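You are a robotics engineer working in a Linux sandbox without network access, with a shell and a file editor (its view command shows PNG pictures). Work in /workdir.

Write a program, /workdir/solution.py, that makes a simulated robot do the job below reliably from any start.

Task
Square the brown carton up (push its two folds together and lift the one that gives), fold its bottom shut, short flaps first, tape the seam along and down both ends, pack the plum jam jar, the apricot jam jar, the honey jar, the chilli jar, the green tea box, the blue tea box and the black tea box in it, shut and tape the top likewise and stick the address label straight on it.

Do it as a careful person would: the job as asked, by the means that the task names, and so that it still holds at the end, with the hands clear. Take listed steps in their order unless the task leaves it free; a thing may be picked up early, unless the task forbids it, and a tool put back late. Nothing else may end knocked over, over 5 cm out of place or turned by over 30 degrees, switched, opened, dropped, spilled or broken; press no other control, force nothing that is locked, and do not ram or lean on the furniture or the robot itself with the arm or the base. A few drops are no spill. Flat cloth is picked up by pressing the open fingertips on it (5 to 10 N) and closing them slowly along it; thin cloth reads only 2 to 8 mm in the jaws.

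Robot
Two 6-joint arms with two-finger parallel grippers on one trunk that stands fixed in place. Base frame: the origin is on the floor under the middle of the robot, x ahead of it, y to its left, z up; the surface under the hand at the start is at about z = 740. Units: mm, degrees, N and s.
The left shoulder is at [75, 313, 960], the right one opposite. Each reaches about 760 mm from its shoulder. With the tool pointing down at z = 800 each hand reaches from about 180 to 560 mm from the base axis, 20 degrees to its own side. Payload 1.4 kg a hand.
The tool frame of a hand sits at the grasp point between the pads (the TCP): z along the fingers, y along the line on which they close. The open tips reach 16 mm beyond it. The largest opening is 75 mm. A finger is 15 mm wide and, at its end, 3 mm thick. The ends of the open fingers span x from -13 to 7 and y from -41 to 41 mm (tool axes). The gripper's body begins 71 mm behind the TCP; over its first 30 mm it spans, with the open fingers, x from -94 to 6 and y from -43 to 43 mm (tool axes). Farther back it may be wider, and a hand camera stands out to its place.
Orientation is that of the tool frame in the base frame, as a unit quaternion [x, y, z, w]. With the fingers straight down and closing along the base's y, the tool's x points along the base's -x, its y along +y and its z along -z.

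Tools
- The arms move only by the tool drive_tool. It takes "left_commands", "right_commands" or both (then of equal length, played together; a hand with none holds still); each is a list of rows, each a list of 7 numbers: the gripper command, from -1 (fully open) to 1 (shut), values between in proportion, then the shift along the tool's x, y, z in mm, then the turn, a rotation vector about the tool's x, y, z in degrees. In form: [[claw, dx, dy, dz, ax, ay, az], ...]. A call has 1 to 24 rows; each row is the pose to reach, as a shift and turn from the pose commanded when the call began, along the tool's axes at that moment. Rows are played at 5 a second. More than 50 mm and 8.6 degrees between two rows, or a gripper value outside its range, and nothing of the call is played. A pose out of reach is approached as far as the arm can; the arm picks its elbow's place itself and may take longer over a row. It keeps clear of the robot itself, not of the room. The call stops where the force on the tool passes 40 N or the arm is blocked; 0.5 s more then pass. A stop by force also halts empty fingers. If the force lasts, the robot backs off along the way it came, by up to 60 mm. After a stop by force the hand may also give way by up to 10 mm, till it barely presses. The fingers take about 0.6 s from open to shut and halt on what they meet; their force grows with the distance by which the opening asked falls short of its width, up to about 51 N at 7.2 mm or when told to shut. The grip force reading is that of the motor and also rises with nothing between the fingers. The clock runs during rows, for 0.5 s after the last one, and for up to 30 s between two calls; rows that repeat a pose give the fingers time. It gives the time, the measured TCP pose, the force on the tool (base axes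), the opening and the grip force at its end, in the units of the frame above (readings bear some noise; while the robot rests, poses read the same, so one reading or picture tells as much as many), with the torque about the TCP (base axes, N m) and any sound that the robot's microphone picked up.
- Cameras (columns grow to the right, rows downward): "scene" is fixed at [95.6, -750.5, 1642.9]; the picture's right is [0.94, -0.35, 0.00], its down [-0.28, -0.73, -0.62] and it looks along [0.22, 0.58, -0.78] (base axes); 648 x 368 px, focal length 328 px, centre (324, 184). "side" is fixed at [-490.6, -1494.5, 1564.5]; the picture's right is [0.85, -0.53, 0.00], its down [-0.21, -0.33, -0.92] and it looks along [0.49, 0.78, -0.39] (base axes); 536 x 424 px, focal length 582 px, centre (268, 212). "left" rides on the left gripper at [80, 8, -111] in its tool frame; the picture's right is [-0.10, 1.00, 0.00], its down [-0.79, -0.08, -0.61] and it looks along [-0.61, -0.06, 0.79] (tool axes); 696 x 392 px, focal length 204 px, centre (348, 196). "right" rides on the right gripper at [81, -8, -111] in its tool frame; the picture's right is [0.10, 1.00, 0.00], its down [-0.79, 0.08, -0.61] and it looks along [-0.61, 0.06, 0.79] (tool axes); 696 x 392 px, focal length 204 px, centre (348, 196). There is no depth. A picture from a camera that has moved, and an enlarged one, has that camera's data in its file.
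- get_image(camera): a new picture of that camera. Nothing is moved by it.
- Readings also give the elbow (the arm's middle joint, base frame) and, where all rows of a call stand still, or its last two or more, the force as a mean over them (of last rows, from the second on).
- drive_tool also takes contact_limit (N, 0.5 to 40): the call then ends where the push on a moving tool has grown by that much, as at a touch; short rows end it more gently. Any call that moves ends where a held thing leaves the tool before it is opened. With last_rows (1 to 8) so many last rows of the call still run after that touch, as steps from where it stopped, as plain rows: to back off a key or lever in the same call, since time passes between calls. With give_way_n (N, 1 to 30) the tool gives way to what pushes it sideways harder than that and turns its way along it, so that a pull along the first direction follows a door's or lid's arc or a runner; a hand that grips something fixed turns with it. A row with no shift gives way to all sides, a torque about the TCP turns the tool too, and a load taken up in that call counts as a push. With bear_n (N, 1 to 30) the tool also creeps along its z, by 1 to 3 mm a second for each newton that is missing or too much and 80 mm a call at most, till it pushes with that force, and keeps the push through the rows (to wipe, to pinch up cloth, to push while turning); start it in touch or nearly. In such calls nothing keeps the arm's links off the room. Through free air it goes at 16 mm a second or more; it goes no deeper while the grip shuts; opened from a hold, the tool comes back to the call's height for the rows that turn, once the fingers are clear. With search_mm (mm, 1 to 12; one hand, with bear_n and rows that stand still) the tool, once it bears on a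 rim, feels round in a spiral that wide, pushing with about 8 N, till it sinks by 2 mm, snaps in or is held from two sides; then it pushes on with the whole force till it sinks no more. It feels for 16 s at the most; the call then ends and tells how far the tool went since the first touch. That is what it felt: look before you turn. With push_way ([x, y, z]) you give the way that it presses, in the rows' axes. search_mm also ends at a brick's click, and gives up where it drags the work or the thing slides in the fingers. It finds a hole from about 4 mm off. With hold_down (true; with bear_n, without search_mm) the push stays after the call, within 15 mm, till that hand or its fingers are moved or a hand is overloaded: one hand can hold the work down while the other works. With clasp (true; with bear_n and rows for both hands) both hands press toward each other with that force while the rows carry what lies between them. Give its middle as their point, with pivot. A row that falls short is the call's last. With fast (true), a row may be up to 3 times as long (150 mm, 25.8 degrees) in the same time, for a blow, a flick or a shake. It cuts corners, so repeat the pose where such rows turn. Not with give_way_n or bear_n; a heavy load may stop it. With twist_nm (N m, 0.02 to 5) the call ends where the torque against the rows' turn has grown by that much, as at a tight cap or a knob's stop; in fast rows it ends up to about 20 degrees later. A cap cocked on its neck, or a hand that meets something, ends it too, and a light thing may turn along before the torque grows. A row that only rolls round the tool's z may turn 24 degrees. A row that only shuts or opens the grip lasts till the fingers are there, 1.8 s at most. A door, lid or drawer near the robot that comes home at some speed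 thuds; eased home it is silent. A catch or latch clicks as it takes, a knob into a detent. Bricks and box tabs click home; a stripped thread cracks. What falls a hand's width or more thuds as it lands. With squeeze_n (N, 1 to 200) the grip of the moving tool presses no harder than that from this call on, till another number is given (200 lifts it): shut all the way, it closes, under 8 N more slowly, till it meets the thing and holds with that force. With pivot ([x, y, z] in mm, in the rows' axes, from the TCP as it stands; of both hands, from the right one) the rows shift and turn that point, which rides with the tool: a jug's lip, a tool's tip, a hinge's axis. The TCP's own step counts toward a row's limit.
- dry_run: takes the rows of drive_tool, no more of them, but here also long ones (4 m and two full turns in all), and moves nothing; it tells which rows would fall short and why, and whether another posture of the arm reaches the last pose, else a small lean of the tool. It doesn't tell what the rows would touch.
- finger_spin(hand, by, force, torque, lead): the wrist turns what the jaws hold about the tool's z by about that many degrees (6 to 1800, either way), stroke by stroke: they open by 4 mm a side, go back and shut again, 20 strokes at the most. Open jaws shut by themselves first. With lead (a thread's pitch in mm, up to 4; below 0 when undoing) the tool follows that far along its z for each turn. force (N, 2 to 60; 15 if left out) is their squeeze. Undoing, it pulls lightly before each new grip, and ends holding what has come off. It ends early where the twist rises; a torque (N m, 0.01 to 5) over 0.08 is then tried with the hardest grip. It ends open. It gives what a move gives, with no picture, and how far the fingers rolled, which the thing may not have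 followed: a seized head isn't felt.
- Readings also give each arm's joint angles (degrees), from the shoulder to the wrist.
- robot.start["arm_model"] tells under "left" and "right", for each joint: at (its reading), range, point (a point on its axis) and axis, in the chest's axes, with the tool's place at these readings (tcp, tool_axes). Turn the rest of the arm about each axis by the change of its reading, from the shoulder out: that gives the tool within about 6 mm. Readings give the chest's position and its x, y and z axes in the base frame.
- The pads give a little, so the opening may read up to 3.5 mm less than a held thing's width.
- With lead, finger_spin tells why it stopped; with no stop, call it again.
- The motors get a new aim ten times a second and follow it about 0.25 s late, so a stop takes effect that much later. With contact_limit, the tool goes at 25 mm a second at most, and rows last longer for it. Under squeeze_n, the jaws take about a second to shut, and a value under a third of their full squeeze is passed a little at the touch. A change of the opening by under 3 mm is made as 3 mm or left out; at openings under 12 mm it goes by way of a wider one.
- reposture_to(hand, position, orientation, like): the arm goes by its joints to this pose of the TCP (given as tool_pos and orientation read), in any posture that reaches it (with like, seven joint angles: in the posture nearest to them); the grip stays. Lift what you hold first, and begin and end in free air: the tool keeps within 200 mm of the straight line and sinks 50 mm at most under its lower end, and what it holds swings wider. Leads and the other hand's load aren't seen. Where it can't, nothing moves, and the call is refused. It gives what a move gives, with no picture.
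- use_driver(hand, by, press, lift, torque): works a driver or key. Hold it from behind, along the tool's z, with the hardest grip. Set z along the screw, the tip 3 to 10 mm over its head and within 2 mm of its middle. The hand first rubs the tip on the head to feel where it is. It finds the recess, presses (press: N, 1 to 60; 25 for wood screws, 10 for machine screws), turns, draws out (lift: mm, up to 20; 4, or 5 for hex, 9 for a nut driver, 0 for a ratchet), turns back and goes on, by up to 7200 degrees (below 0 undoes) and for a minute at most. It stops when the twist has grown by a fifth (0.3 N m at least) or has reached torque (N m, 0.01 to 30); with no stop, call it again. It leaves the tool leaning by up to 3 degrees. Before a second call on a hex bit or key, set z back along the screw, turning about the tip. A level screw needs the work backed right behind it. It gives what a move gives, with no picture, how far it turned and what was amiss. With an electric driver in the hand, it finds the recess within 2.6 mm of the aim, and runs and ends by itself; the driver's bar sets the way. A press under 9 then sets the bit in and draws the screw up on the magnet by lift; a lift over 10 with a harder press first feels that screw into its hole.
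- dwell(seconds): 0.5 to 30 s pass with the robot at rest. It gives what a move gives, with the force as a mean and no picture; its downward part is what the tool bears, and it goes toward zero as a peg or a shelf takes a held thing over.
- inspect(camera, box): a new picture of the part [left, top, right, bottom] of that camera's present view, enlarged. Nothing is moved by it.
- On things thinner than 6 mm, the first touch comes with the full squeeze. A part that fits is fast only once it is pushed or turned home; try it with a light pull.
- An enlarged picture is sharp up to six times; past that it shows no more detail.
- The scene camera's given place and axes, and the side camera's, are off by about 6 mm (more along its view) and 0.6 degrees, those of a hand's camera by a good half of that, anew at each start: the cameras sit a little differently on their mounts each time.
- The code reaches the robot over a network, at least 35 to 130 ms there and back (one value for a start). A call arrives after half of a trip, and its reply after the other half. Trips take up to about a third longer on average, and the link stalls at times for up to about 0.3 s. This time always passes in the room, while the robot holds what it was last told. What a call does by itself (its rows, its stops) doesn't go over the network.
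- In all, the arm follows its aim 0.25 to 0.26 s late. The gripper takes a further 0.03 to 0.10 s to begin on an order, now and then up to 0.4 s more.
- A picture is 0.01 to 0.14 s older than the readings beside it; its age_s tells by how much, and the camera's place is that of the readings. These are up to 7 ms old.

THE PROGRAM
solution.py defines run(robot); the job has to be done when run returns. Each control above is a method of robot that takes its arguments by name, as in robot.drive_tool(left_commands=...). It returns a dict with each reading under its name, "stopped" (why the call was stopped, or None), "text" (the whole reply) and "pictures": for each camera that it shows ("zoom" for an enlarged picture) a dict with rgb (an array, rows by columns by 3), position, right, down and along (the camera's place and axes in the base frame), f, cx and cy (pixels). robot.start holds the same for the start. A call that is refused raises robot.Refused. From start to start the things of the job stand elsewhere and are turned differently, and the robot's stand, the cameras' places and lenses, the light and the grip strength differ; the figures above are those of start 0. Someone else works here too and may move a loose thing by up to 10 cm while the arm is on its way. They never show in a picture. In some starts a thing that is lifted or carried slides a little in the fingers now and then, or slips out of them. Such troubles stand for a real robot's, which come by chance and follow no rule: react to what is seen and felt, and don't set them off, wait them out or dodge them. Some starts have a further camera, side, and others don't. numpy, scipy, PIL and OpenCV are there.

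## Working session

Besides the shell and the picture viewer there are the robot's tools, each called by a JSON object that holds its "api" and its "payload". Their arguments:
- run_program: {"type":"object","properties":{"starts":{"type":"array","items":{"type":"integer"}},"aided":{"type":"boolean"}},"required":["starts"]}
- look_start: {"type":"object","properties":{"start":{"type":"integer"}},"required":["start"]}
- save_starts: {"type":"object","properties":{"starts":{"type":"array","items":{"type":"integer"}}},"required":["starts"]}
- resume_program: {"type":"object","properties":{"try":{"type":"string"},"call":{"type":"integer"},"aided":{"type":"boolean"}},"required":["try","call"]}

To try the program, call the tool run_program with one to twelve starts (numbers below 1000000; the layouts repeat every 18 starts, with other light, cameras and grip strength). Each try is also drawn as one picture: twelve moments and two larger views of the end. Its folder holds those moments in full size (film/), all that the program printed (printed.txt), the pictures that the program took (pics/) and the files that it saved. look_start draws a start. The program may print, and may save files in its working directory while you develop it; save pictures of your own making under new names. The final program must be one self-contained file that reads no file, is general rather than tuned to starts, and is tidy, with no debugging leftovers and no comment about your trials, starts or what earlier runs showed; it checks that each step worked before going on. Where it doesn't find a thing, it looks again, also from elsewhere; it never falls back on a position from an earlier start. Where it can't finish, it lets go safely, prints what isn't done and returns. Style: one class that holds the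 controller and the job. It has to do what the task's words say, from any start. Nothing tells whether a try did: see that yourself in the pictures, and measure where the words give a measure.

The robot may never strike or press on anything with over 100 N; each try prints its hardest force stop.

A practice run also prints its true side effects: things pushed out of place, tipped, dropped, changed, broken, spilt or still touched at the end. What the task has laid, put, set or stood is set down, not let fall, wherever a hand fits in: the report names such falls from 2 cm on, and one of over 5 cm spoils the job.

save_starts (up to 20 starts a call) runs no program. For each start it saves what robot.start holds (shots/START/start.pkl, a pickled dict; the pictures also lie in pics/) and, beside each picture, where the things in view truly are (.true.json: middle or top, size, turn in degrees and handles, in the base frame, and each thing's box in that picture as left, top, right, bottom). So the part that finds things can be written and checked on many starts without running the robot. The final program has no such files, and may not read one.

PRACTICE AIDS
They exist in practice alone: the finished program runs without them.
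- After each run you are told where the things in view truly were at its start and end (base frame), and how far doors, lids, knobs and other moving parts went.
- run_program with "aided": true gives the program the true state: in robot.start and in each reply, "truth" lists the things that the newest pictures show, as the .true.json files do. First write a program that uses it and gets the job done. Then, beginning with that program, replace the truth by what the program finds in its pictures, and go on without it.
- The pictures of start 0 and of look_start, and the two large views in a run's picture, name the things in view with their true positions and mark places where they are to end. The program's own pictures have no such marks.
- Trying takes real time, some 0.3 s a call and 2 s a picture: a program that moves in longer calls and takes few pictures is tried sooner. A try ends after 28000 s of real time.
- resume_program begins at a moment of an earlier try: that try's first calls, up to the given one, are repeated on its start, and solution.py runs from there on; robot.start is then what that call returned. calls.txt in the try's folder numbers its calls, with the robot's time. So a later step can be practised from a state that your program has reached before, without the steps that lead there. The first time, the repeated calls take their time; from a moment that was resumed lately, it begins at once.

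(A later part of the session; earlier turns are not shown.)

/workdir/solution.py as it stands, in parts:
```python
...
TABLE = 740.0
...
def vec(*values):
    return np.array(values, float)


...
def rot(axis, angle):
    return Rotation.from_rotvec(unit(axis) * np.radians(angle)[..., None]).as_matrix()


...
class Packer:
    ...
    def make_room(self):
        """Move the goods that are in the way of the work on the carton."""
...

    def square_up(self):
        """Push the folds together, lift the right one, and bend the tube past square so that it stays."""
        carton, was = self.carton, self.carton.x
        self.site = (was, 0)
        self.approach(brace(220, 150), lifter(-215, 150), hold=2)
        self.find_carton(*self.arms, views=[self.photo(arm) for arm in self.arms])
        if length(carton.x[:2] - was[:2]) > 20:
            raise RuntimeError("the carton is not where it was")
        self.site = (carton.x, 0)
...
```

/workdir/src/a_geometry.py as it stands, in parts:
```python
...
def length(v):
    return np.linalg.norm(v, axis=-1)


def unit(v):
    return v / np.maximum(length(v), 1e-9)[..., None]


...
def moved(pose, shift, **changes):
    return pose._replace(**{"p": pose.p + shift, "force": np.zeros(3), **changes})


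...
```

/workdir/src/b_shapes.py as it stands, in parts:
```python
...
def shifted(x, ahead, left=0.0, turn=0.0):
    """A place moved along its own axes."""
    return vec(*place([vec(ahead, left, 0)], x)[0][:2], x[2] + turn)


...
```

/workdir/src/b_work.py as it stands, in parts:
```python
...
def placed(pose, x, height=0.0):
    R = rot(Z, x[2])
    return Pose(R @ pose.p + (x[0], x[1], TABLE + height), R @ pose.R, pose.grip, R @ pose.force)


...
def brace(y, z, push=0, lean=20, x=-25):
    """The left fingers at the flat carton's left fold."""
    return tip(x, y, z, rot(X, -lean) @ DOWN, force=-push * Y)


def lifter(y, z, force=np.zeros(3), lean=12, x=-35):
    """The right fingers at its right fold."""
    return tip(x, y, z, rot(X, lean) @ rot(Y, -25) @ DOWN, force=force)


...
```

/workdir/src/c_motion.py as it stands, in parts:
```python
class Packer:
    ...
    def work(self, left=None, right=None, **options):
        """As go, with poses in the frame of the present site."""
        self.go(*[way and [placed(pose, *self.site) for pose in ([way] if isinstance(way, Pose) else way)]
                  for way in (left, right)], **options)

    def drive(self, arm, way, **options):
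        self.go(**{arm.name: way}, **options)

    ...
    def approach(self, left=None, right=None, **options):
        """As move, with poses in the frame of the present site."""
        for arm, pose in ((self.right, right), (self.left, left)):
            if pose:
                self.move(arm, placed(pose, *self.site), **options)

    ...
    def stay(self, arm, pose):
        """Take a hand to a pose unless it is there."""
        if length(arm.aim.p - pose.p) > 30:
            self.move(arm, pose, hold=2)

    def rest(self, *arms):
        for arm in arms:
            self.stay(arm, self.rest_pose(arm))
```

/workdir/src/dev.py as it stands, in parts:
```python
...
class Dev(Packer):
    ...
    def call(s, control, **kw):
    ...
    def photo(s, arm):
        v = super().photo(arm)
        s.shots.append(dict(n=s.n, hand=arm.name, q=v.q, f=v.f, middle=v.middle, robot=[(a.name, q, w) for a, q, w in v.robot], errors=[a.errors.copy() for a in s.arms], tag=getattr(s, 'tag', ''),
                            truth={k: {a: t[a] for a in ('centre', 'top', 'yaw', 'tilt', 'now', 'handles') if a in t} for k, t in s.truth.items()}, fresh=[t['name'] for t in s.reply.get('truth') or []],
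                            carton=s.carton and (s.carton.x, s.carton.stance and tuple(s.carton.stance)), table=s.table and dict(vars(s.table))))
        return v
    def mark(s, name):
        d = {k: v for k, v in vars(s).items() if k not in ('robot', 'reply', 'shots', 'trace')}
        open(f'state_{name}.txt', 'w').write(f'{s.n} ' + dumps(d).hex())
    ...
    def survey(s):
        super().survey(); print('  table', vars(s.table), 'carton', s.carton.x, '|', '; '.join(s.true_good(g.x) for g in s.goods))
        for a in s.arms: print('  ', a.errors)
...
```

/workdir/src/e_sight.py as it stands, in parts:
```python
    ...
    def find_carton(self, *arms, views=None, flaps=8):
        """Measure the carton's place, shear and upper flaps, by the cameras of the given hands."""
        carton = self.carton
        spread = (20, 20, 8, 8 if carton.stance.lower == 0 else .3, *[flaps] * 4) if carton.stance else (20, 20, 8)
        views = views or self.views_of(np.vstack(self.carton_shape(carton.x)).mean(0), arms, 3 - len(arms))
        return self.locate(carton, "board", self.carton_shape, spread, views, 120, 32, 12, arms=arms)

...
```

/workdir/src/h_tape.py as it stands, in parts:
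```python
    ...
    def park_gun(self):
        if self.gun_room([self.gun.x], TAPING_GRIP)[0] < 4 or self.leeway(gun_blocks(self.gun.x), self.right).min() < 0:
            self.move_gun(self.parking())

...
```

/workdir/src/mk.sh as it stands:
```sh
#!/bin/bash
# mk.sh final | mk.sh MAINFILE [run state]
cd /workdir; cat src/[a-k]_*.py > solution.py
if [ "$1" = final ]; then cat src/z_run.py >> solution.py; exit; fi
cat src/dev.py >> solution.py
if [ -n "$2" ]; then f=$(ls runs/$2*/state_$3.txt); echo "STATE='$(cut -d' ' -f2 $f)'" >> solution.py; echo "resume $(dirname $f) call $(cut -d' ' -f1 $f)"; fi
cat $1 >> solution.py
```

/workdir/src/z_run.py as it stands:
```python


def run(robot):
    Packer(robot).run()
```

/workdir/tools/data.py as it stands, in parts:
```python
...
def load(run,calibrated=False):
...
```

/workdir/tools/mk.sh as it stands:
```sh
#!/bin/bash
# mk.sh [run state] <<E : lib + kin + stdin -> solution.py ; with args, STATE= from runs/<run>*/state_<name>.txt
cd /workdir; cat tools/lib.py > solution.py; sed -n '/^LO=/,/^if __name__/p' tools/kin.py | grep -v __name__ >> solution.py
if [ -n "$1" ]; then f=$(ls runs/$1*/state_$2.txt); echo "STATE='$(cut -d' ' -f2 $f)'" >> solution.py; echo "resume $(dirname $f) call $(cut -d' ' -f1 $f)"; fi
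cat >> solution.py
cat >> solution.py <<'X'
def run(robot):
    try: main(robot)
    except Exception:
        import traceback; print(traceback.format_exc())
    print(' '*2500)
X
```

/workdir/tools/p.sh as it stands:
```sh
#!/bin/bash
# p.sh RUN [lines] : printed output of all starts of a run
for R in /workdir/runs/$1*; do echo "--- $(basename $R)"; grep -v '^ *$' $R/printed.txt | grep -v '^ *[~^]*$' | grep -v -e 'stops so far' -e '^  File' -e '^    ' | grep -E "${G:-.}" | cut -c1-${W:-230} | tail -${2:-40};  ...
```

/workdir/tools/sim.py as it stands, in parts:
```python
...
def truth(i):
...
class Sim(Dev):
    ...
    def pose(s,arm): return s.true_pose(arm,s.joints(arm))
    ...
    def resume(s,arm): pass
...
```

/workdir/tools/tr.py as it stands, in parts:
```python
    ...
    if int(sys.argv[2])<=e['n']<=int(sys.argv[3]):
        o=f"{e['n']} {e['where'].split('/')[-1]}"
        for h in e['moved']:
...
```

{"api": "run_program", "payload": {"starts": [42,43,44,45], "aided": true}}

```text
start 42: the program ran to its end; ended at 377 s after 212 calls; force stops 0; side effects: none; picture: runs/067_start42/film.png
truly, at the start (base frame, mm): brown carton middle [402.0, -50.0, 742.0], turned -75.0 degrees; plum jam jar middle [447.0, 350.0, 771.0], turned -53.0 degrees; brown carton inside top [359.0, -62.0, 828.0], turned -75.0 degrees; apricot jam jar middle [338.0, 151.0, 771.0], turned -28.0 degrees; honey jar middle [434.0, 145.0, 771.0], turned 171.0 degrees; chilli jar middle [620.0, 211.0, 771.0], turned 113.0 degrees; green tea box middle [277.0, 284.0, 774.0], turned -137.0 degrees; blue tea box middle [560.0, 71.0, 774.0], turned 40.0 degrees; black tea box middle [411.0, 245.0, 774.0], turned 14.0 degrees; address label middle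 [400.0, -599.0, 815.0], turned -92.0 degrees; brown carton left bottom flap middle [306.0, -40.0, 749.0], turned to 0.0 degrees (shut 90.0, open 0.0); brown carton front bottom flap middle [311.0, -75.0, 742.0], turned to 0.0 degrees (shut 90.0, open 0.0); brown carton left wall middle [393.0, -16.0, 749.0], turned to 2.0 degrees (shut 90.0, open 0.0); brown carton back bottom flap middle [355.0, -239.0, 752.0], turned to 0.0 degrees (shut 90.0, open 0.0); brown carton left top flap middle [480.0, 7.0, 749.0], turned to 0.0 degrees (shut 90.0, open 0.0); brown carton back wall middle [446.0, -214.0, 752.0], turned to 178.0 degrees (shut 90.0, open 0.0)
truly, at the end (base frame, mm): brown carton middle [420.0, -100.0, 743.0], turned -73.0 degrees; plum jam jar middle [447.0, 350.0, 771.0], turned -53.0 degrees; brown carton inside top [377.0, -113.0, 829.0], turned -73.0 degrees; apricot jam jar middle [350.0, 395.0, 771.0], turned -102.0 degrees; honey jar middle [505.0, 180.0, 771.0], turned 93.0 degrees; chilli jar middle [620.0, 211.0, 771.0], turned 113.0 degrees; green tea box middle [277.0, 284.0, 774.0], turned -137.0 degrees; blue tea box middle [529.0, 287.0, 774.0], turned -82.0 degrees; black tea box middle [411.0, 245.0, 774.0], turned 14.0 degrees; address label middle [400.0, -599.0, 815.0], turned -92.0 degrees; brown carton right bottom flap middle [392.0, -322.0, 744.0], turned to -0.0 degrees (shut 90.0, open 0.0); brown carton left wall middle [410.0, -66.0, 750.0], turned to 2.0 degrees (shut 90.0, open 0.0); brown carton back bottom flap middle [378.0, -289.0, 751.0], turned to 0.4 degrees (shut 90.0, open 0.0); brown carton back wall middle [468.0, -263.0, 751.0], turned to 178.0 degrees (shut 90.0, open 0.0); brown carton left bottom flap middle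 [323.0, -92.0, 750.0], turned to 0.2 degrees (shut 90.0, open 0.0); brown carton right top flap middle [564.0, -271.0, 744.0], turned to -0.0 degrees (shut 90.0, open 0.0)
truly, parts that move: brown carton left bottom flap turns from 90 (shut) to 0 (open) degrees: 0 at the start, 0 to 0.2 on the way, 0.2 at the end; brown carton front bottom flap turns from 90 (shut) to 0 (open) degrees: 0 at the start, 0 to 0 on the way, 0 at the end; brown carton left wall turns from 90 (shut) to 0 (open) degrees: 2 at the start, 2 to 2 on the way, 2 at the end; brown carton back bottom flap turns from 90 (shut) to 0 (open) degrees: 0 at the start, 0 to 0.4 on the way, 0.4 at the end; brown carton left top flap turns from 90 (shut) to 0 (open) degrees: 0 at the start, 0 to 0.1 on the way, 0.1 at the end; brown carton back wall turns from 90 (shut) to 0 (open) degrees: 178 at the start, 178 to 178 on the way, 178 at the end; brown carton right bottom flap turns from 90 (shut) to 0 (open) degrees: -0 at the start, -0.1 to -0 on the way, -0 at the end; brown carton right top flap turns from 90 (shut) to 0 (open) degrees: -0 at the start, -0 to -0 on the way, -0 at the end

start 43: the program ran to its end; ended at 527 s after 269 calls; force stops 0; side effects: none; picture: runs/067_start43/film.png
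truly, at the start (base frame, mm): brown carton middle [406.0, 73.0, 742.0], turned -84.0 degrees; plum jam jar middle [402.0, 344.0, 771.0], turned 80.0 degrees; brown carton inside top [361.0, 69.0, 828.0], turned -84.0 degrees; apricot jam jar middle [382.0, 265.0, 771.0], turned 22.0 degrees; honey jar middle [503.0, 375.0, 771.0], turned 83.0 degrees; chilli jar middle [545.0, 247.0, 771.0], turned 113.0 degrees; green tea box middle [468.0, 256.0, 774.0], turned 6.0 degrees; blue tea box middle [669.0, 217.0, 774.0], turned -124.0 degrees; black tea box middle [648.0, 313.0, 774.0], turned 52.0 degrees; address label middle [443.0, -494.0, 815.0], turned -55.0 degrees; brown carton back bottom flap middle [329.0, -105.0, 752.0], turned to 0.0 degrees (shut 90.0, open 0.0); brown carton right bottom flap middle [336.0, -139.0, 745.0], turned to -0.0 degrees (shut 90.0, open 0.0); brown carton front bottom flap middle [312.0, 64.0, 742.0], turned to 0.0 degrees (shut 90.0, open 0.0); brown carton left bottom flap middle [313.0, 100.0, 749.0], turned to 0.0 degrees (shut 90.0, open 0.0); brown carton back wall middle [422.0, -96.0, 752.0], turned to 178.0 degrees (shut 90.0, open 0.0); brown carton right wall middle [426.0, -131.0, 745.0], turned to 2.0 degrees (shut 90.0, open 0.0)
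truly, at the end (base frame, mm): plum jam jar middle [402.0, 344.0, 771.0], turned 80.0 degrees; brown carton inside top [377.0, 82.0, 829.0], turned -91.0 degrees; apricot jam jar middle [504.0, 475.0, 771.0], turned 18.0 degrees; honey jar middle [503.0, 375.0, 771.0], turned 83.0 degrees; chilli jar middle [545.0, 247.0, 771.0], turned 113.0 degrees; green tea box middle [403.0, 450.0, 774.0], turned -81.0 degrees; blue tea box middle [669.0, 217.0, 774.0], turned -124.0 degrees; black tea box middle [648.0, 313.0, 774.0], turned 52.0 degrees; address label middle [443.0, -494.0, 815.0], turned -55.0 degrees; brown carton left wall middle [422.0, 117.0, 749.0], turned to 2.0 degrees (shut 90.0, open 0.0); brown carton right wall middle [419.0, -124.0, 745.0], turned to 2.0 degrees (shut 90.0, open 0.0); brown carton left bottom flap middle [332.0, 117.0, 748.0], turned to 0.3 degrees (shut 90.0, open 0.0); brown carton right bottom flap middle [329.0, -123.0, 745.0], turned to -0.1 degrees (shut 90.0, open 0.0); brown carton back wall middle [420.0, -88.0, 752.0], turned to 178.0 degrees (shut 90.0, open 0.0); brown carton front bottom flap middle [327.0, 82.0, 742.0], turned to 0.0 degrees (shut 90.0, open 0.0); brown carton back bottom flap middle [326.0, -88.0, 751.0], turned to 0.5 degrees (shut 90.0, open 0.0)
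truly, parts that move: brown carton back bottom flap turns from 90 (shut) to 0 (open) degrees: 0 at the start, 0 to 0.5 on the way, 0.5 at the end; brown carton right bottom flap turns from 90 (shut) to 0 (open) degrees: -0 at the start, -0.1 to 0.1 on the way, -0.1 at the end; brown carton front bottom flap turns from 90 (shut) to 0 (open) degrees: 0 at the start, 0 to 0.1 on the way, 0 at the end; brown carton left bottom flap turns from 90 (shut) to 0 (open) degrees: 0 at the start, 0 to 0.3 on the way, 0.3 at the end; brown carton back wall turns from 90 (shut) to 0 (open) degrees: 178 at the start, 178 to 178 on the way, 178 at the end; brown carton right wall turns from 90 (shut) to 0 (open) degrees: 2 at the start, 2 to 2 on the way, 2 at the end; brown carton left wall turns from 90 (shut) to 0 (open) degrees: 2 at the start, 2 to 2 on the way, 2 at the end; brown carton back top flap turns from 90 (shut) to 0 (open) degrees: 0 at the start, 0 to 0.4 on the way, 0.3 at the end

start 44: the program ran to its end; ended at 516 s after 239 calls; force stops 0; side effects: none; picture: runs/067_start44/film.png
truly, at the start (base frame, mm): brown carton middle [460.0, 5.0, 742.0], turned -79.0 degrees; plum jam jar middle [401.0, 357.0, 771.0], turned -159.0 degrees; brown carton inside top [417.0, -3.0, 828.0], turned -79.0 degrees; apricot jam jar middle [406.0, 225.0, 771.0], turned -8.0 degrees; honey jar middle [493.0, 258.0, 771.0], turned 65.0 degrees; chilli jar middle [735.0, 208.0, 771.0], turned 67.0 degrees; green tea box middle [531.0, 401.0, 774.0], turned -26.0 degrees; blue tea box middle [565.0, 302.0, 774.0], turned -83.0 degrees; black tea box middle [633.0, 183.0, 774.0], turned -123.0 degrees; address label middle [558.0, -545.0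, 815.0], turned -124.0 degrees; brown carton front bottom flap middle [368.0, -12.0, 742.0], turned to 0.0 degrees (shut 90.0, open 0.0); brown carton left bottom flap middle [365.0, 23.0, 749.0], turned to 0.0 degrees (shut 90.0, open 0.0); brown carton back bottom flap middle [399.0, -179.0, 752.0], turned to 0.0 degrees (shut 90.0, open 0.0); brown carton right bottom flap middle [410.0, -213.0, 745.0], turned to -0.0 degrees (shut 90.0, open 0.0); brown carton left wall middle [454.0, 40.0, 749.0], turned to 2.0 degrees (shut 90.0, open 0.0); brown carton back wall middle [492.0, -162.0, 752.0], turned to 178.0 degrees (shut 90.0, open 0.0)
truly, at the end (base frame, mm): brown carton middle [336.0, -198.0, 876.0], turned -95.0 degrees; plum jam jar middle [401.0, 357.0, 771.0], turned -159.0 degrees; brown carton inside top [422.0, -205.0, 921.0], turned -95.0 degrees; apricot jam jar middle [406.0, 465.0, 771.0], turned -106.0 degrees; honey jar middle [493.0, 258.0, 771.0], turned 65.0 degrees; chilli jar middle [735.0, 208.0, 771.0], turned 67.0 degrees; green tea box middle [531.0, 401.0, 774.0], turned -26.0 degrees; blue tea box middle [565.0, 302.0, 774.0], turned -83.0 degrees; black tea box middle [633.0, 183.0, 774.0], turned -123.0 degrees; address label middle [558.0, -545.0, 815.0], turned -124.0 degrees; brown carton right bottom flap middle [411.0, -333.0, 966.0], turned to 2.3 degrees (shut 90.0, open 0.0); brown carton front bottom flap middle [335.0, -198.0, 970.0], turned to -1.1 degrees (shut 90.0, open 0.0); brown carton right wall middle [411.0, -335.0, 876.0], turned to 84.1 degrees (shut 90.0, open 0.0); brown carton back bottom flap middle [507.0, -229.0, 970.0], turned to -0.4 degrees (shut 90.0, open 0.0); brown carton right top flap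 middle [411.0, -335.0, 787.0], turned to 0.0 degrees (shut 90.0, open 0.0); brown carton back wall middle [506.0, -229.0, 876.0], turned to 95.9 degrees (shut 90.0, open 0.0)
truly, parts that move: brown carton front bottom flap turns from 90 (shut) to 0 (open) degrees: 0 at the start, -4.2 to 0.3 on the way, -1.1 at the end; brown carton left bottom flap turns from 90 (shut) to 0 (open) degrees: 0 at the start, 0 to 4.9 on the way, 1 at the end; brown carton back bottom flap turns from 90 (shut) to 0 (open) degrees: 0 at the start, -1.4 to 0.2 on the way, -0.4 at the end; brown carton right bottom flap turns from 90 (shut) to 0 (open) degrees: -0 at the start, -0 to 2.5 on the way, 2.3 at the end; brown carton left wall turns from 90 (shut) to 0 (open) degrees: 2 at the start, 2 to 135 on the way, 62.6 at the end; brown carton back wall turns from 90 (shut) to 0 (open) degrees: 178 at the start, 85 to 178 on the way, 95.9 at the end; brown carton right wall turns from 90 (shut) to 0 (open) degrees: 2 at the start, 2 to 135 on the way, 84.1 at the end; brown carton back top flap turns from 90 (shut) to 0 (open) degrees: 0 at the start, 0 to 0.3 on the way, 0.3 at the end

start 45: the program ran to its end; ended at 493 s after 242 calls; force stops 0; side effects: none; picture: runs/067_start45/film.png
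truly, at the start (base frame, mm): brown carton middle [394.0, 58.0, 742.0], turned -81.0 degrees; plum jam jar middle [442.0, 315.0, 771.0], turned -98.0 degrees; brown carton inside top [350.0, 51.0, 828.0], turned -81.0 degrees; apricot jam jar middle [352.0, 262.0, 771.0], turned 178.0 degrees; honey jar middle [725.0, 286.0, 771.0], turned -7.0 degrees; chilli jar middle [485.0, 451.0, 771.0], turned -124.0 degrees; green tea box middle [629.0, 154.0, 774.0], turned -4.0 degrees; blue tea box middle [588.0, 372.0, 774.0], turned 74.0 degrees; black tea box middle [351.0, 364.0, 774.0], turned 4.0 degrees; address label middle [540.0, -483.0, 815.0], turned -63.0 degrees; brown carton back bottom flap middle [328.0, -125.0, 752.0], turned to 0.0 degrees (shut 90.0, open 0.0); brown carton front bottom flap middle [301.0, 43.0, 742.0], turned to 0.0 degrees (shut 90.0, open 0.0); brown carton left bottom flap middle [300.0, 79.0, 749.0], turned to 0.0 degrees (shut 90.0, open 0.0); brown carton right bottom flap middle [337.0, -159.0, 745.0], turned to -0.0 degrees (shut 90.0, open 0.0); brown carton back wall middle [420.0, -110.0, 752.0], turned to 178.0 degrees (shut 90.0, open 0.0); brown carton left wall middle [389.0, 93.0, 749.0], turned to 2.0 degrees (shut 90.0, open 0.0)
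truly, at the end (base frame, mm): brown carton middle [405.0, 28.0, 742.0], turned -83.0 degrees; plum jam jar middle [442.0, 315.0, 771.0], turned -98.0 degrees; brown carton inside top [360.0, 23.0, 829.0], turned -83.0 degrees; apricot jam jar middle [299.0, 311.0, 771.0], turned -170.0 degrees; honey jar middle [725.0, 286.0, 771.0], turned -7.0 degrees; chilli jar middle [485.0, 451.0, 771.0], turned -124.0 degrees; green tea box middle [629.0, 154.0, 774.0], turned -4.0 degrees; blue tea box middle [588.0, 372.0, 774.0], turned 74.0 degrees; black tea box middle [351.0, 364.0, 774.0], turned 4.0 degrees; address label middle [540.0, -483.0, 815.0], turned -63.0 degrees; red tape gun middle [437.0, -366.0, 769.0], turned 38.0 degrees; brown carton left wall middle [401.0, 63.0, 749.0], turned to 2.0 degrees (shut 90.0, open 0.0); brown carton left bottom flap middle [311.0, 53.0, 748.0], turned to 0.2 degrees (shut 90.0, open 0.0); brown carton right wall middle [428.0, -176.0, 745.0], turned to 2.0 degrees (shut 90.0, open 0.0); brown carton right bottom flap middle [339.0, -186.0, 745.0], turned to -0.0 degrees (shut 90.0, open 0.0); brown carton back wall middle [424.0, -141.0, 752.0], turned to 178.0 degrees (shut 90.0, open 0.0)
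truly, parts that move: brown carton back bottom flap turns from 90 (shut) to 0 (open) degrees: 0 at the start, 0 to 0.4 on the way, 0.4 at the end; brown carton front bottom flap turns from 90 (shut) to 0 (open) degrees: 0 at the start, 0 to 0 on the way, 0 at the end; brown carton left bottom flap turns from 90 (shut) to 0 (open) degrees: 0 at the start, 0 to 0.2 on the way, 0.2 at the end; brown carton right bottom flap turns from 90 (shut) to 0 (open) degrees: -0 at the start, -0 to 0.1 on the way, -0 at the end; brown carton back wall turns from 90 (shut) to 0 (open) degrees: 178 at the start, 178 to 178 on the way, 178 at the end; brown carton left wall turns from 90 (shut) to 0 (open) degrees: 2 at the start, 2 to 2 on the way, 2 at the end; brown carton right wall turns from 90 (shut) to 0 (open) degrees: 2 at the start, 2 to 2 on the way, 2 at the end; brown carton back top flap turns from 90 (shut) to 0 (open) degrees: 0 at the start, 0 to 0.4 on the way, 0.4 at the end
```

```bash
cd /workdir; for R in runs/067*; do echo "$R: $(grep '^==' $R/printed.txt | tail -1)"; done; G='Trying|##|Error|FAIL|trouble' W=170 tools/p.sh 067
```

```text
runs/067_start42: == finding the things: n=74 t=144 shots=33
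runs/067_start43: == finding the things: n=87 t=177 shots=38
runs/067_start44: == standing it bottom up: n=223 t=462 shots=51
runs/067_start45: == finding the things: n=83 t=181 shots=33
--- 067_start42
Trying again: the carton doesn't open.
[167] trouble t=307 l p=[334.3  64.2 760.3] e=[-0.4 -0.5 10.2] r=[-1.1  0.8 -0.1] F=[-0.1  2.   6.6] w=0.0 q=[ 26  36 118  13  70  44]
[167] trouble t=307 r p=[ 435.6 -359.8  768.8] e=[0.1 0.6 1.1] r=[ 0.2 -0.  -0. ] F=[-1.7  0.4  0. ] w=0.0 q=[-17  32 116  12  65 -24]
Trying again: the carton is not where it was.
[179] trouble t=324 l p=[333.4  69.3 907.9] e=[ 0.5 -2.1  1.8] r=[-0.1  0.2 -0.4] F=[-0.2  0.1  1.2] w=0.0 q=[ 26  17 106  45  72  44]
[179] trouble t=324 r p=[ 436.7 -359.6  908.3] e=[1.2 0.8 0.6] r=[ 0.3 -0.3  0.2] F=[-2.2  0.6  0.3] w=0.0 q=[-17  17 101  42  64 -25]
Trying again: the carton doesn't open.
[200] trouble t=359 l p=[345.6  38.6 760.5] e=[ 1.1 -0.6 10.5] r=[-1.3  0.4 -0.1] F=[1.2 3.  5.9] w=0.0 q=[ 29  39 113  15  71  47]
[200] trouble t=359 r p=[ 446.1 -385.7  767.9] e=[-1.4 -0.4  0.2] r=[0.4 0.  0.1] F=[-1.3  0.4  0. ] w=0.0 q=[-21  36 110  17  64 -28]
RuntimeError: the carton is not where it was
[212] FAIL t=377 l p=[340.5  43.3 908. ] e=[-2.  -2.6  1.9] r=[-0.3 -0.  -0. ] F=[0.4 0.9 1.5] w=0.0 q=[ 29  20 102  44  72  48]
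[212] FAIL t=377 r p=[ 448.2 -385.9  909.4] e=[ 0.7 -0.7  1.7] r=[ 0.2 -0.5  0.2] F=[-1.8  1.8 -0.8] w=0.0 q=[-21  21  95  45  64 -28]
--- 067_start43
Trying again: the carton doesn't open.
[162] trouble t=307 l p=[366.9 203.2 754.5] e=[ 1.2 -1.3  4.5] r=[-0.6 -0.4  0.1] F=[ 1.  -0.4  1.9] w=0.0 q=[  6  36 117  23  70  11]
[162] trouble t=307 r p=[ 392.1 -231.3  764.9] e=[-4.6 -0.1 -2.8] r=[-0.2  0.7 -0. ] F=[0.5 1.  1.3] w=0.0 q=[  6  26 132  -2  79   5]
Trying again: the carton doesn't open.
[197] trouble t=378 l p=[374.7 205.5 754.7] e=[-0.  -1.8  4.7] r=[-1.1  0.  -0.1] F=[ 3.4  0.1 -0.2] w=0.0 q=[  5  38 113  26  69   9]
[197] trouble t=378 r p=[ 389.8 -228.8  765.1] e=[-2.6  0.4 -2.6] r=[-0.1  0.7  0.1] F=[0.6 0.2 0. ] w=0.0 q=[  6  25 133  -3  80   7]
Trying again: the carton doesn't open.
[234] trouble t=459 l p=[383.7 209.2 754.3] e=[1.  0.5 4.2] r=[-0.3  0.2  0.1] F=[ 0.5 -0.8  3.7] w=0.0 q=[  5  39 110  28  70   7]
[234] trouble t=459 r p=[ 386.3 -227.2  766.4] e=[-3.5  0.8 -1.3] r=[-0.3  0.7  0. ] F=[ 0.4 -0.1  0.9] w=0.0 q=[  7  24 134  -3  81   9]
RuntimeError: the carton doesn't open
[269] FAIL t=527 l p=[393.2 209.4 754. ] e=[ 0.5 -2.3  4. ] r=[-1.  -0.   0.2] F=[-0.1 -0.6  3.7] w=0.0 q=[  5  41 106  30  69   5]
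[269] FAIL t=527 r p=[ 379.3 -225.6  766.5] e=[-5.1 -0.6 -1.2] r=[-0.2  0.8 -0. ] F=[0.4 0.1 1.7] w=0.0 q=[  7  23 136  -4  82  11]
--- 067_start44
Trying again: the carton doesn't open.
[126] trouble t=259 l p=[405.2 120.6 755.9] e=[ 4.4 -2.9  5.8] r=[-1.2 -0.6 -0.2] F=[ 1.6 -1.4  0.6] w=0.0 q=[ 18  41 106  20  75  27]
[126] trouble t=259 r p=[ 459.2 -309.5  767. ] e=[-2.9 -0.5 -0.7] r=[0.  0.5 0.1] F=[-0.5 -0.4  1. ] w=0.0 q=[ -8  37 109  12  69 -11]
Trying again: the carton is not where it was.
[157] trouble t=307 l p=[401.2 127.  907.6] e=[ 1.6 -3.4  1.5] r=[-0.2 -0.2  0. ] F=[-4.2  0.4 -0.1] w=0.0 q=[17 25 93 50 76 27]
[157] trouble t=307 r p=[ 464.9 -311.8  907.3] e=[ 2.8 -2.8 -0.4] r=[ 0.1 -0.2  0.1] F=[-2.1  0.7 -0.2] w=0.0 q=[ -8  23  95  40  69 -11]
  ## 200 the left forearm leant on something, up to 5 N
  ## 201 the left forearm leant on something, up to 5 N
  ## 239 stopped in row 15 (right hand): the held thing left the tool; the commanded pose is now the measured one
RuntimeError: stopped in row 15 (right hand): the held thing left the tool; the commanded pose is now the measured one
[239] FAIL t=516 l p=[ 292.9  319.7 1019.9] e=[-2.1 -0.3 -0.1] r=[0.4 0.1 0.2] F=[ 1.2 -0.7  0.4] w=0.0 q=[ -4  -7 100  74  94  -5]
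[239] FAIL t=516 r p=[ 294.1 -320.1 1021.1] e=[0. 0. 0.] r=[0. 0. 0.] F=[ 2.2 -0.3  1.1] w=0.0 q=[-6 -5 99 75 87 -4]
--- 067_start45
Trying again: a good is not to be seen.
[106] trouble t=222 l p=[276.7 156.  969.8] e=[0.2 0.4 0. ] r=[ 0.2  0.1 -0. ] F=[-1.3  1.8 -1.2] w=0.0 q=[ 44   9  98  80 120  66]
[106] trouble t=222 r p=[ 292.7 -321.4 1022.1] e=[-2.3 -1.4  2.1] r=[-0.5 -0.5 -0.2] F=[ 0.7 -0.1  0.1] w=0.0 q=[ -4  -8 101  72  89  -6]
Trying again: the carton doesn't open.
[152] trouble t=320 l p=[331.2 182.5 755.5] e=[-1.8 -0.5  5.4] r=[-1.   0.6  0.1] F=[ 0.9 -1.2  1.4] w=0.0 q=[ 10  31 125  15  71  17]
[152] trouble t=320 r p=[ 378.5 -249.8  766.9] e=[-3.9  1.2 -0.8] r=[0.2 0.6 0.2] F=[0.3 0.6 1.3] w=0.0 q=[  2  22 136  -6  75  -3]
Trying again: the carton doesn't open.
[188] trouble t=396 l p=[340.5 164.9 755.7] e=[ 1.2 -2.6  5.6] r=[-1.3 -0.   0.1] F=[ 1.6 -0.1  1.4] w=0.0 q=[ 13  33 123  15  71  19]
[188] trouble t=396 r p=[ 377.  -266.1  768.4] e=[-3.4  1.3  0.7] r=[0.3 0.5 0. ] F=[0.  0.6 0.6] w=0.0 q=[ -1  21 136  -6  74  -5]
RuntimeError: the carton doesn't open
[242] FAIL t=493 l p=[343.1 147.2 755.8] e=[-0.3 -2.2  5.7] r=[-1.1  0.2  0.1] F=[0.3 1.5 2. ] w=0.0 q=[ 15  34 121  15  72  22]
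[242] FAIL t=493 r p=[ 382.5 -283.   768. ] e=[-1.   2.5  0.3] r=[0.2 0.4 0.1] F=[-0.1  0.2  1.4] w=0.0 q=[ -4  22 135  -4  73  -8]
```

```bash
cd /workdir
cat > /tmp/sq.py <<'E'
import sys,pickle,glob; sys.path.insert(0,'/workdir')
from solution import *
I=lambda v:str(np.round(v).astype(int).tolist()).replace(' ','')
for run in sys.argv[1:]:
  for f in sorted(glob.glob(f'/workdir/runs/{run}*/shots.pkl')):
    D=pickle.load(open(f,'rb')); print(f.split('/')[-2]); k=0;last=None
    for e in D['trace']:
        if 'square_up' in e['where'].split('/')[-1] and e['site'] is not None and len(e['moved'])==2:
            x=e['site'][0]; k=k+1 if last is not None and np.array_equal(last,x) else 0; last=x
            if k>int(os.environ.get('K',6)) if (os:=__import__('os')) else 0: continue
            if k<int(os.environ.get('K0',1)): continue
            R=rot(Z,x[2]); o=f" {e['n']}"
            for h in('left','right'):
                a=e['arms'][h]; t=(a['p']+16*a['R'][:,2]-(x[0],x[1],TABLE))@R; ln=a['R'][:,2]@R
                o+=f" {h[0]}{I(t)} ln{I(np.degrees(np.arcsin(ln[:2])))} F{I(vec(*a['F'])@R)}"
            T=e['truth']; c=T.get('brown carton'); w=T.get('brown carton left wall')
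            if c: o+=f" | {I((vec(*c['centre'])-(x[0],x[1],TABLE))@R)} y{c['yaw']+90-x[2]:.0f} t{c['tilt']}"
            if w: o+=f" a{w['now']:.0f} lw{w['centre'][2]-740:.0f}"
            print(o)
E
python3 /tmp/sq.py 067_start44 067_start42 067_start45 | head -60
```

```text
067_start44
 120 l[-25,214,1] ln[0,-20] F[0,1,7] r[-35,-214,7] ln[25,11] F[1,-1,2] | [12,91,2] y1 t0 a2 lw9
 121 l[-22,207,1] ln[0,-20] F[-2,8,3] r[-36,-200,6] ln[25,12] F[2,-5,1] | [13,93,2] y-0 t0 a2 lw9
 122 l[-21,206,1] ln[0,-20] F[-3,10,2] r[-39,-199,19] ln[24,12] F[0,-6,-1] | [12,92,5] y-0 t2 a2 lw11
 123 l[-20,201,3] ln[1,-21] F[-1,26,1] r[-40,-191,21] ln[23,13] F[0,-25,0] | [12,93,6] y-0 t2 a2 lw12
 124 l[-21,204,2] ln[0,-21] F[-2,15,2] r[-35,-190,71] ln[25,11] F[0,-13,0] | [14,94,21] y1 t9 a2 lw22
 125 l[-21,206,1] ln[0,-20] F[-1,9,4] r[-26,-179,126] ln[27,14] F[0,-11,1] | [16,98,37] y2 t17 a2 lw33
 190 l[-26,213,1] ln[0,-20] F[-1,2,7] r[-36,-215,7] ln[25,11] F[0,1,2] | [12,91,2] y0 t0 a2 lw9
 191 l[-24,207,1] ln[0,-20] F[-2,8,3] r[-33,-200,8] ln[25,12] F[1,-3,0] | [14,93,2] y0 t0 a2 lw9
 192 l[-23,207,2] ln[0,-20] F[-3,9,4] r[-37,-198,22] ln[24,12] F[0,-6,-2] | [12,93,6] y-1 t2 a2 lw11
 193 l[-22,201,3] ln[1,-21] F[-3,27,2] r[-40,-190,22] ln[23,13] F[1,-25,1] | [12,93,2] y-1 t0 a7 lw16
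 194 l[-23,205,2] ln[0,-20] F[-3,14,4] r[-38,-181,75] ln[24,13] F[-1,-11,2] | [11,93,2] y-1 t0 a26 lw42
 195 l[-23,206,2] ln[0,-20] F[-1,8,3] r[-37,-150,125] ln[24,19] F[0,-4,2] | [11,92,2] y-1 t0 a47 lw67
067_start42
 161 l[-26,214,5] ln[0,-20] F[1,4,8] r[-37,-217,6] ln[25,10] F[1,0,1] | [9,90,2] y-1 t0 a2 lw9
 162 l[-26,211,6] ln[-1,-20] F[-2,10,9] r[-38,-199,4] ln[25,12] F[1,-5,1] | [10,92,2] y-1 t0 a2 lw9
 163 l[-26,210,6] ln[-1,-20] F[-1,12,10] r[-39,-197,19] ln[24,12] F[0,-7,-1] | [10,92,6] y-1 t2 a2 lw12
 164 l[-26,206,9] ln[-1,-20] F[-3,30,8] r[-42,-190,21] ln[23,13] F[-1,-24,-1] | [9,92,7] y-1 t2 a2 lw13
 165 l[-26,209,7] ln[-1,-20] F[-1,18,10] r[-36,-188,74] ln[25,12] F[-1,-13,0] | [10,94,23] y-1 t10 a2 lw24
 166 l[-26,211,6] ln[-1,-19] F[-2,13,11] r[-29,-178,123] ln[27,13] F[0,-12,3] | [12,97,37] y0 t17 a2 lw33
 194 l[-25,214,5] ln[0,-20] F[0,4,8] r[-37,-216,8] ln[25,11] F[1,0,2] | [9,89,2] y-1 t0 a2 lw9
 195 l[-24,210,6] ln[0,-20] F[-1,10,8] r[-38,-199,5] ln[24,12] F[1,-6,0] | [9,91,2] y-1 t0 a2 lw9
 196 l[-24,210,6] ln[-1,-20] F[0,11,8] r[-40,-198,21] ln[24,12] F[-1,-7,-1] | [8,91,6] y-1 t2 a2 lw12
 197 l[-24,204,9] ln[0,-21] F[-1,28,8] r[-42,-190,21] ln[23,13] F[-1,-23,0] | [8,91,7] y-1 t3 a2 lw12
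 198 l[-24,208,7] ln[-1,-20] F[-1,17,9] r[-35,-189,74] ln[25,11] F[0,-14,1] | [10,93,22] y0 t10 a2 lw23
 199 l[-24,210,6] ln[-1,-20] F[-1,12,9] r[-30,-178,125] ln[27,13] F[1,-12,3] | [12,97,37] y0 t17 a2 lw33
067_start45
 146 l[-28,212,0] ln[0,-20] F[0,2,7] r[-36,-217,7] ln[25,10] F[0,-1,2] | [16,86,2] y0 t0 a2 lw9
 147 l[-27,210,1] ln[-1,-20] F[-3,9,7] r[-36,-198,9] ln[25,13] F[1,-4,0] | [18,92,2] y-1 t0 a2 lw9
 148 l[-27,209,1] ln[-1,-20] F[-4,11,6] r[-38,-196,23] ln[24,13] F[0,-6,-2] | [17,92,6] y-1 t2 a2 lw12
 149 l[-26,205,2] ln[0,-21] F[-3,29,7] r[-39,-189,25] ln[24,14] F[0,-23,-2] | [17,92,6] y-1 t2 a2 lw12
 150 l[-27,208,1] ln[-1,-20] F[-2,17,8] r[-39,-188,74] ln[24,11] F[0,-13,0] | [18,94,21] y-1 t9 a2 lw22
 151 l[-28,209,1] ln[-1,-20] F[-3,12,7] r[-27,-177,125] ln[27,14] F[1,-12,2] | [21,97,36] y0 t17 a2 lw33
 182 l[-26,213,0] ln[0,-20] F[0,2,8] r[-37,-213,7] ln[25,11] F[-1,-1,2] | [17,85,2] y0 t0 a2 lw9
 183 l[-24,208,1] ln[0,-20] F[-2,8,4] r[-38,-199,8] ln[25,13] F[1,-6,1] | [18,91,2] y0 t0 a2 lw9
 184 l[-24,207,1] ln[0,-20] F[-2,11,6] r[-38,-198,24] ln[24,13] F[1,-6,-3] | [18,91,6] y0 t2 a2 lw12
 185 l[-22,203,2] ln[0,-21] F[-3,28,4] r[-39,-191,24] ln[24,14] F[-1,-25,0] | [17,91,6] y-1 t2 a2 lw12
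 186 l[-24,206,1] ln[0,-20] F[-2,16,5] r[-39,-189,74] ln[24,11] F[0,-14,0] | [17,92,21] y-1 t9 a2 lw22
 187 l[-24,207,1] ln[0,-20] F[-1,10,5] r[-27,-178,125] ln[27,13] F[1,-12,2] | [21,96,36] y1 t17 a2 lw33
 236 l[-28,213,0] ln[0,-20] F[0,2,8] r[-35,-210,10] ln[25,12] F[0,1,3] | [17,85,2] y1 t0 a2 lw9
 237 l[-26,208,1] ln[0,-20] F[-2,8,5] r[-38,-199,9] ln[25,13] F[0,-3,1] | [20,91,2] y-0 t0 a2 lw9
 238 l[-25,208,1] ln[0,-20] F[-2,11,6] r[-38,-197,24] ln[24,12] F[0,-6,-2] | [19,91,6] y-1 t2 a2 lw12
 239 l[-24,203,2] ln[0,-21] F[-2,28,5] r[-40,-190,24] ln[23,14] F[-1,-24,0] | [19,90,6] y-1 t2 a2 lw12
 240 l[-25,206,1] ln[0,-20] F[-2,16,6] r[-38,-189,75] ln[24,11] F[0,-13,0] | [20,92,21] y-1 t9 a2 lw22
 241 l[-26,208,1] ln[0,-20] F[-1,10,6] r[-25,-178,125] ln[28,14] F[0,-13,2] | [23,96,36] y1 t17 a2 lw33
```

```bash
cd /workdir; cat > /tmp/e.py <<'E'
def main(d):
    d.survey(); d.park_gun(); d.rest(d.right); d.make_room(); d.mark('pre')
    def true():
        t=d.truth['brown carton']; return shifted(vec(*t['centre'][:2],t['yaw']+90),0,-85)
    d.site=(d.carton.x,0); d.approach(brace(220,150),lifter(-215,150),hold=2); d.find_carton(*d.arms,views=[d.photo(a) for a in d.arms])
    for a in d.arms: d.stay(a,placed(brace(220,150) if a is d.left else lifter(-215,150),*d.site))
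    d.call('get_image',camera='scene'); off=d.carton.x-true(); print('off',off)
    C=[(l,r,h) for h in (20,10) for l in (20,30,40) for r in (12,3,-6)]+[(30,22,20),(40,22,20),(30,3,35),(30,-6,35),(30,12,35),(10,3,20),(20,12,20)]
    for k,(l,r,h) in enumerate(C):
        d.site=(true()+off,0); B=lambda y,z,f=0:brace(y,z,f,l); Lf=lambda y,z,f=0:lifter(y,z,f*unit(vec(0,405,4-z)),r)
        try:
            d.work(B(214,15),Lf(-218,20),settle=1); d.work(B(214,-6),Lf(-218,3),step=6); d.work(B(207,-6,5),Lf(-207,3,5),step=6); d.work(B(207,-6,8),Lf(-204,h,8),step=8)
            out=[]
            for f in (14,18,21,24,27,30,33):
                d.work(B(207,-6,f),Lf(-204,h,f),hold=1); a=d.truth['brown carton left wall']['now']; out.append(f"{a:.0f}")
                if a>3.4: break
            R=rot(Z,d.site[0][2]); tips=[((d.pose(x).p+16*d.pose(x).R[:,2]-(*d.site[0][:2],TABLE))@R).round()[1:] for x in d.arms]
            print('cfg',l,r,h,'OPEN' if a>3.4 else 'shut',f,a,'tilt',d.truth['brown carton']['tilt'],'F',[round(length(vec(*d.reply[x.name+'_wrist_force']))) for x in d.arms],*tips)
            d.work([B(207,-6,4),B(207,-6,2),B(216,10)],[Lf(-204,h,4),Lf(-206,4,2),Lf(-220,12)],step=10)
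        except RuntimeError as e:
            print('cfg',l,r,h,'ERR',e)
            for x in d.arms: d.drive(x,moved(x.aim,40*Z)); d.resume(x)
E
src/mk.sh /tmp/e.py; python3 -c "import solution"
```

```text
(no output)
```

{"api": "run_program", "payload": {"starts": [43,46], "aided": true}}

```text
start 43: the program ran to its end; ended at 691 s after 451 calls; force stops 0; side effects: parcel back top is still touched; picture: runs/068_start43/film.png
truly, at the start (base frame, mm): brown carton middle [406.0, 73.0, 742.0], turned -84.0 degrees; plum jam jar middle [402.0, 344.0, 771.0], turned 80.0 degrees; brown carton inside top [361.0, 69.0, 828.0], turned -84.0 degrees; apricot jam jar middle [382.0, 265.0, 771.0], turned 22.0 degrees; honey jar middle [503.0, 375.0, 771.0], turned 83.0 degrees; chilli jar middle [545.0, 247.0, 771.0], turned 113.0 degrees; green tea box middle [468.0, 256.0, 774.0], turned 6.0 degrees; blue tea box middle [669.0, 217.0, 774.0], turned -124.0 degrees; black tea box middle [648.0, 313.0, 774.0], turned 52.0 degrees; address label middle [443.0, -494.0, 815.0], turned -55.0 degrees; brown carton back bottom flap middle [329.0, -105.0, 752.0], turned to 0.0 degrees (shut 90.0, open 0.0); brown carton right bottom flap middle [336.0, -139.0, 745.0], turned to -0.0 degrees (shut 90.0, open 0.0); brown carton front bottom flap middle [312.0, 64.0, 742.0], turned to 0.0 degrees (shut 90.0, open 0.0); brown carton left bottom flap middle [313.0, 100.0, 749.0], turned to 0.0 degrees (shut 90.0, open 0.0); brown carton back wall middle [422.0, -96.0, 752.0], turned to 178.0 degrees (shut 90.0, open 0.0); brown carton right wall middle [426.0, -131.0, 745.0], turned to 2.0 degrees (shut 90.0, open 0.0)
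truly, at the end (base frame, mm): plum jam jar middle [402.0, 344.0, 771.0], turned 80.0 degrees; brown carton inside top [295.0, -16.0, 833.0], turned -94.0 degrees; apricot jam jar middle [504.0, 475.0, 771.0], turned 16.0 degrees; honey jar middle [503.0, 375.0, 771.0], turned 83.0 degrees; chilli jar middle [545.0, 247.0, 771.0], turned 113.0 degrees; green tea box middle [404.0, 452.0, 774.0], turned -81.0 degrees; blue tea box middle [669.0, 217.0, 774.0], turned -124.0 degrees; black tea box middle [648.0, 313.0, 774.0], turned 52.0 degrees; address label middle [443.0, -494.0, 815.0], turned -55.0 degrees; brown carton back top flap middle [421.0, -192.0, 750.0], turned to 0.3 degrees (shut 90.0, open 0.0); brown carton right wall middle [325.0, -221.0, 742.0], turned to 2.0 degrees (shut 90.0, open 0.0); brown carton back wall middle [328.0, -186.0, 750.0], turned to 178.0 degrees (shut 90.0, open 0.0); brown carton right bottom flap middle [235.0, -214.0, 742.0], turned to -0.2 degrees (shut 90.0, open 0.0); brown carton back bottom flap middle [234.0, -179.0, 750.0], turned to 0.5 degrees (shut 90.0, open 0.0); brown carton left wall middle [342.0, 19.0, 754.0], turned to 2.0 degrees (shut 90.0, open 0.0); brown carton left top flap middle [431.0, 13.0, 754.0], turned to 0.2 degrees (shut 90.0, open 0.0)
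truly, parts that move: brown carton back bottom flap turns from 90 (shut) to 0 (open) degrees: 0 at the start, 0 to 0.5 on the way, 0.5 at the end; brown carton right bottom flap turns from 90 (shut) to 0 (open) degrees: -0 at the start, -0.2 to 0.1 on the way, -0.2 at the end; brown carton front bottom flap turns from 90 (shut) to 0 (open) degrees: 0 at the start, -0.2 to 0.4 on the way, -0.1 at the end; brown carton left bottom flap turns from 90 (shut) to 0 (open) degrees: 0 at the start, 0 to 0.4 on the way, 0.3 at the end; brown carton back wall turns from 90 (shut) to 0 (open) degrees: 178 at the start, 167.4 to 178 on the way, 178 at the end; brown carton right wall turns from 90 (shut) to 0 (open) degrees: 2 at the start, 2 to 12.6 on the way, 2 at the end; brown carton left wall turns from 90 (shut) to 0 (open) degrees: 2 at the start, 2 to 12.6 on the way, 2 at the end; brown carton back top flap turns from 90 (shut) to 0 (open) degrees: 0 at the start, 0 to 0.4 on the way, 0.3 at the end

start 46: the program ran to its end; ended at 590 s after 411 calls; force stops 1, the hardest at 40 N; side effects: none; picture: runs/068_start46/film.png
truly, at the start (base frame, mm): brown carton middle [493.0, 128.0, 742.0], turned -104.0 degrees; plum jam jar middle [373.0, 320.0, 771.0], turned -142.0 degrees; brown carton inside top [449.0, 139.0, 828.0], turned -104.0 degrees; apricot jam jar middle [401.0, 516.0, 771.0], turned -115.0 degrees; honey jar middle [674.0, 235.0, 771.0], turned -27.0 degrees; chilli jar middle [374.0, 409.0, 771.0], turned -65.0 degrees; green tea box middle [749.0, 303.0, 774.0], turned -2.0 degrees; blue tea box middle [610.0, 432.0, 774.0], turned 28.0 degrees; black tea box middle [471.0, 311.0, 774.0], turned 103.0 degrees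; address label middle [561.0, -427.0, 815.0], turned -99.0 degrees; brown carton back bottom flap middle [361.0, -14.0, 752.0], turned to 0.0 degrees (shut 90.0, open 0.0); brown carton right bottom flap middle [356.0, -50.0, 745.0], turned to -0.0 degrees (shut 90.0, open 0.0); brown carton back wall middle [452.0, -37.0, 752.0], turned to 178.0 degrees (shut 90.0, open 0.0); brown carton front bottom flap middle [402.0, 150.0, 742.0], turned to 0.0 degrees (shut 90.0, open 0.0); brown carton left bottom flap middle [414.0, 184.0, 749.0], turned to 0.0 degrees (shut 90.0, open 0.0); brown carton back top flap middle [543.0, -60.0, 752.0], turned to 0.0 degrees (shut 90.0, open 0.0)
truly, at the end (base frame, mm): brown carton middle [435.0, 44.0, 742.0], turned -103.0 degrees; plum jam jar middle [505.0, 457.0, 771.0], turned 94.0 degrees; brown carton inside top [392.0, 54.0, 828.0], turned -103.0 degrees; apricot jam jar middle [401.0, 516.0, 771.0], turned -115.0 degrees; honey jar middle [501.0, 558.0, 771.0], turned 80.0 degrees; chilli jar middle [374.0, 409.0, 771.0], turned -65.0 degrees; green tea box middle [749.0, 303.0, 774.0], turned -2.0 degrees; blue tea box middle [610.0, 432.0, 774.0], turned 28.0 degrees; black tea box middle [464.0, 357.0, 774.0], turned -10.0 degrees; address label middle [561.0, -427.0, 815.0], turned -99.0 degrees; brown carton right bottom flap middle [300.0, -135.0, 745.0], turned to 0.1 degrees (shut 90.0, open 0.0); brown carton left wall middle [443.0, 78.0, 749.0], turned to 2.0 degrees (shut 90.0, open 0.0); brown carton left bottom flap middle [356.0, 99.0, 748.0], turned to 0.3 degrees (shut 90.0, open 0.0); brown carton back bottom flap middle [304.0, -100.0, 751.0], turned to 0.3 degrees (shut 90.0, open 0.0); brown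 carton back wall middle [396.0, -121.0, 752.0], turned to 178.0 degrees (shut 90.0, open 0.0); brown carton front bottom flap middle [344.0, 66.0, 742.0], turned to 0.1 degrees (shut 90.0, open 0.0)
truly, parts that move: brown carton back bottom flap turns from 90 (shut) to 0 (open) degrees: 0 at the start, 0 to 0.5 on the way, 0.3 at the end; brown carton right bottom flap turns from 90 (shut) to 0 (open) degrees: -0 at the start, -0.1 to 0.1 on the way, 0.1 at the end; brown carton back wall turns from 90 (shut) to 0 (open) degrees: 178 at the start, 168 to 178 on the way, 178 at the end; brown carton front bottom flap turns from 90 (shut) to 0 (open) degrees: 0 at the start, 0 to 0.1 on the way, 0.1 at the end; brown carton left bottom flap turns from 90 (shut) to 0 (open) degrees: 0 at the start, 0 to 0.3 on the way, 0.3 at the end; brown carton back top flap turns from 90 (shut) to 0 (open) degrees: 0 at the start, 0 to 0 on the way, 0 at the end; brown carton left wall turns from 90 (shut) to 0 (open) degrees: 2 at the start, 2 to 12 on the way, 2 at the end; brown carton right wall turns from 90 (shut) to 0 (open) degrees: 2 at the start, 2 to 12 on the way, 2 at the end
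```

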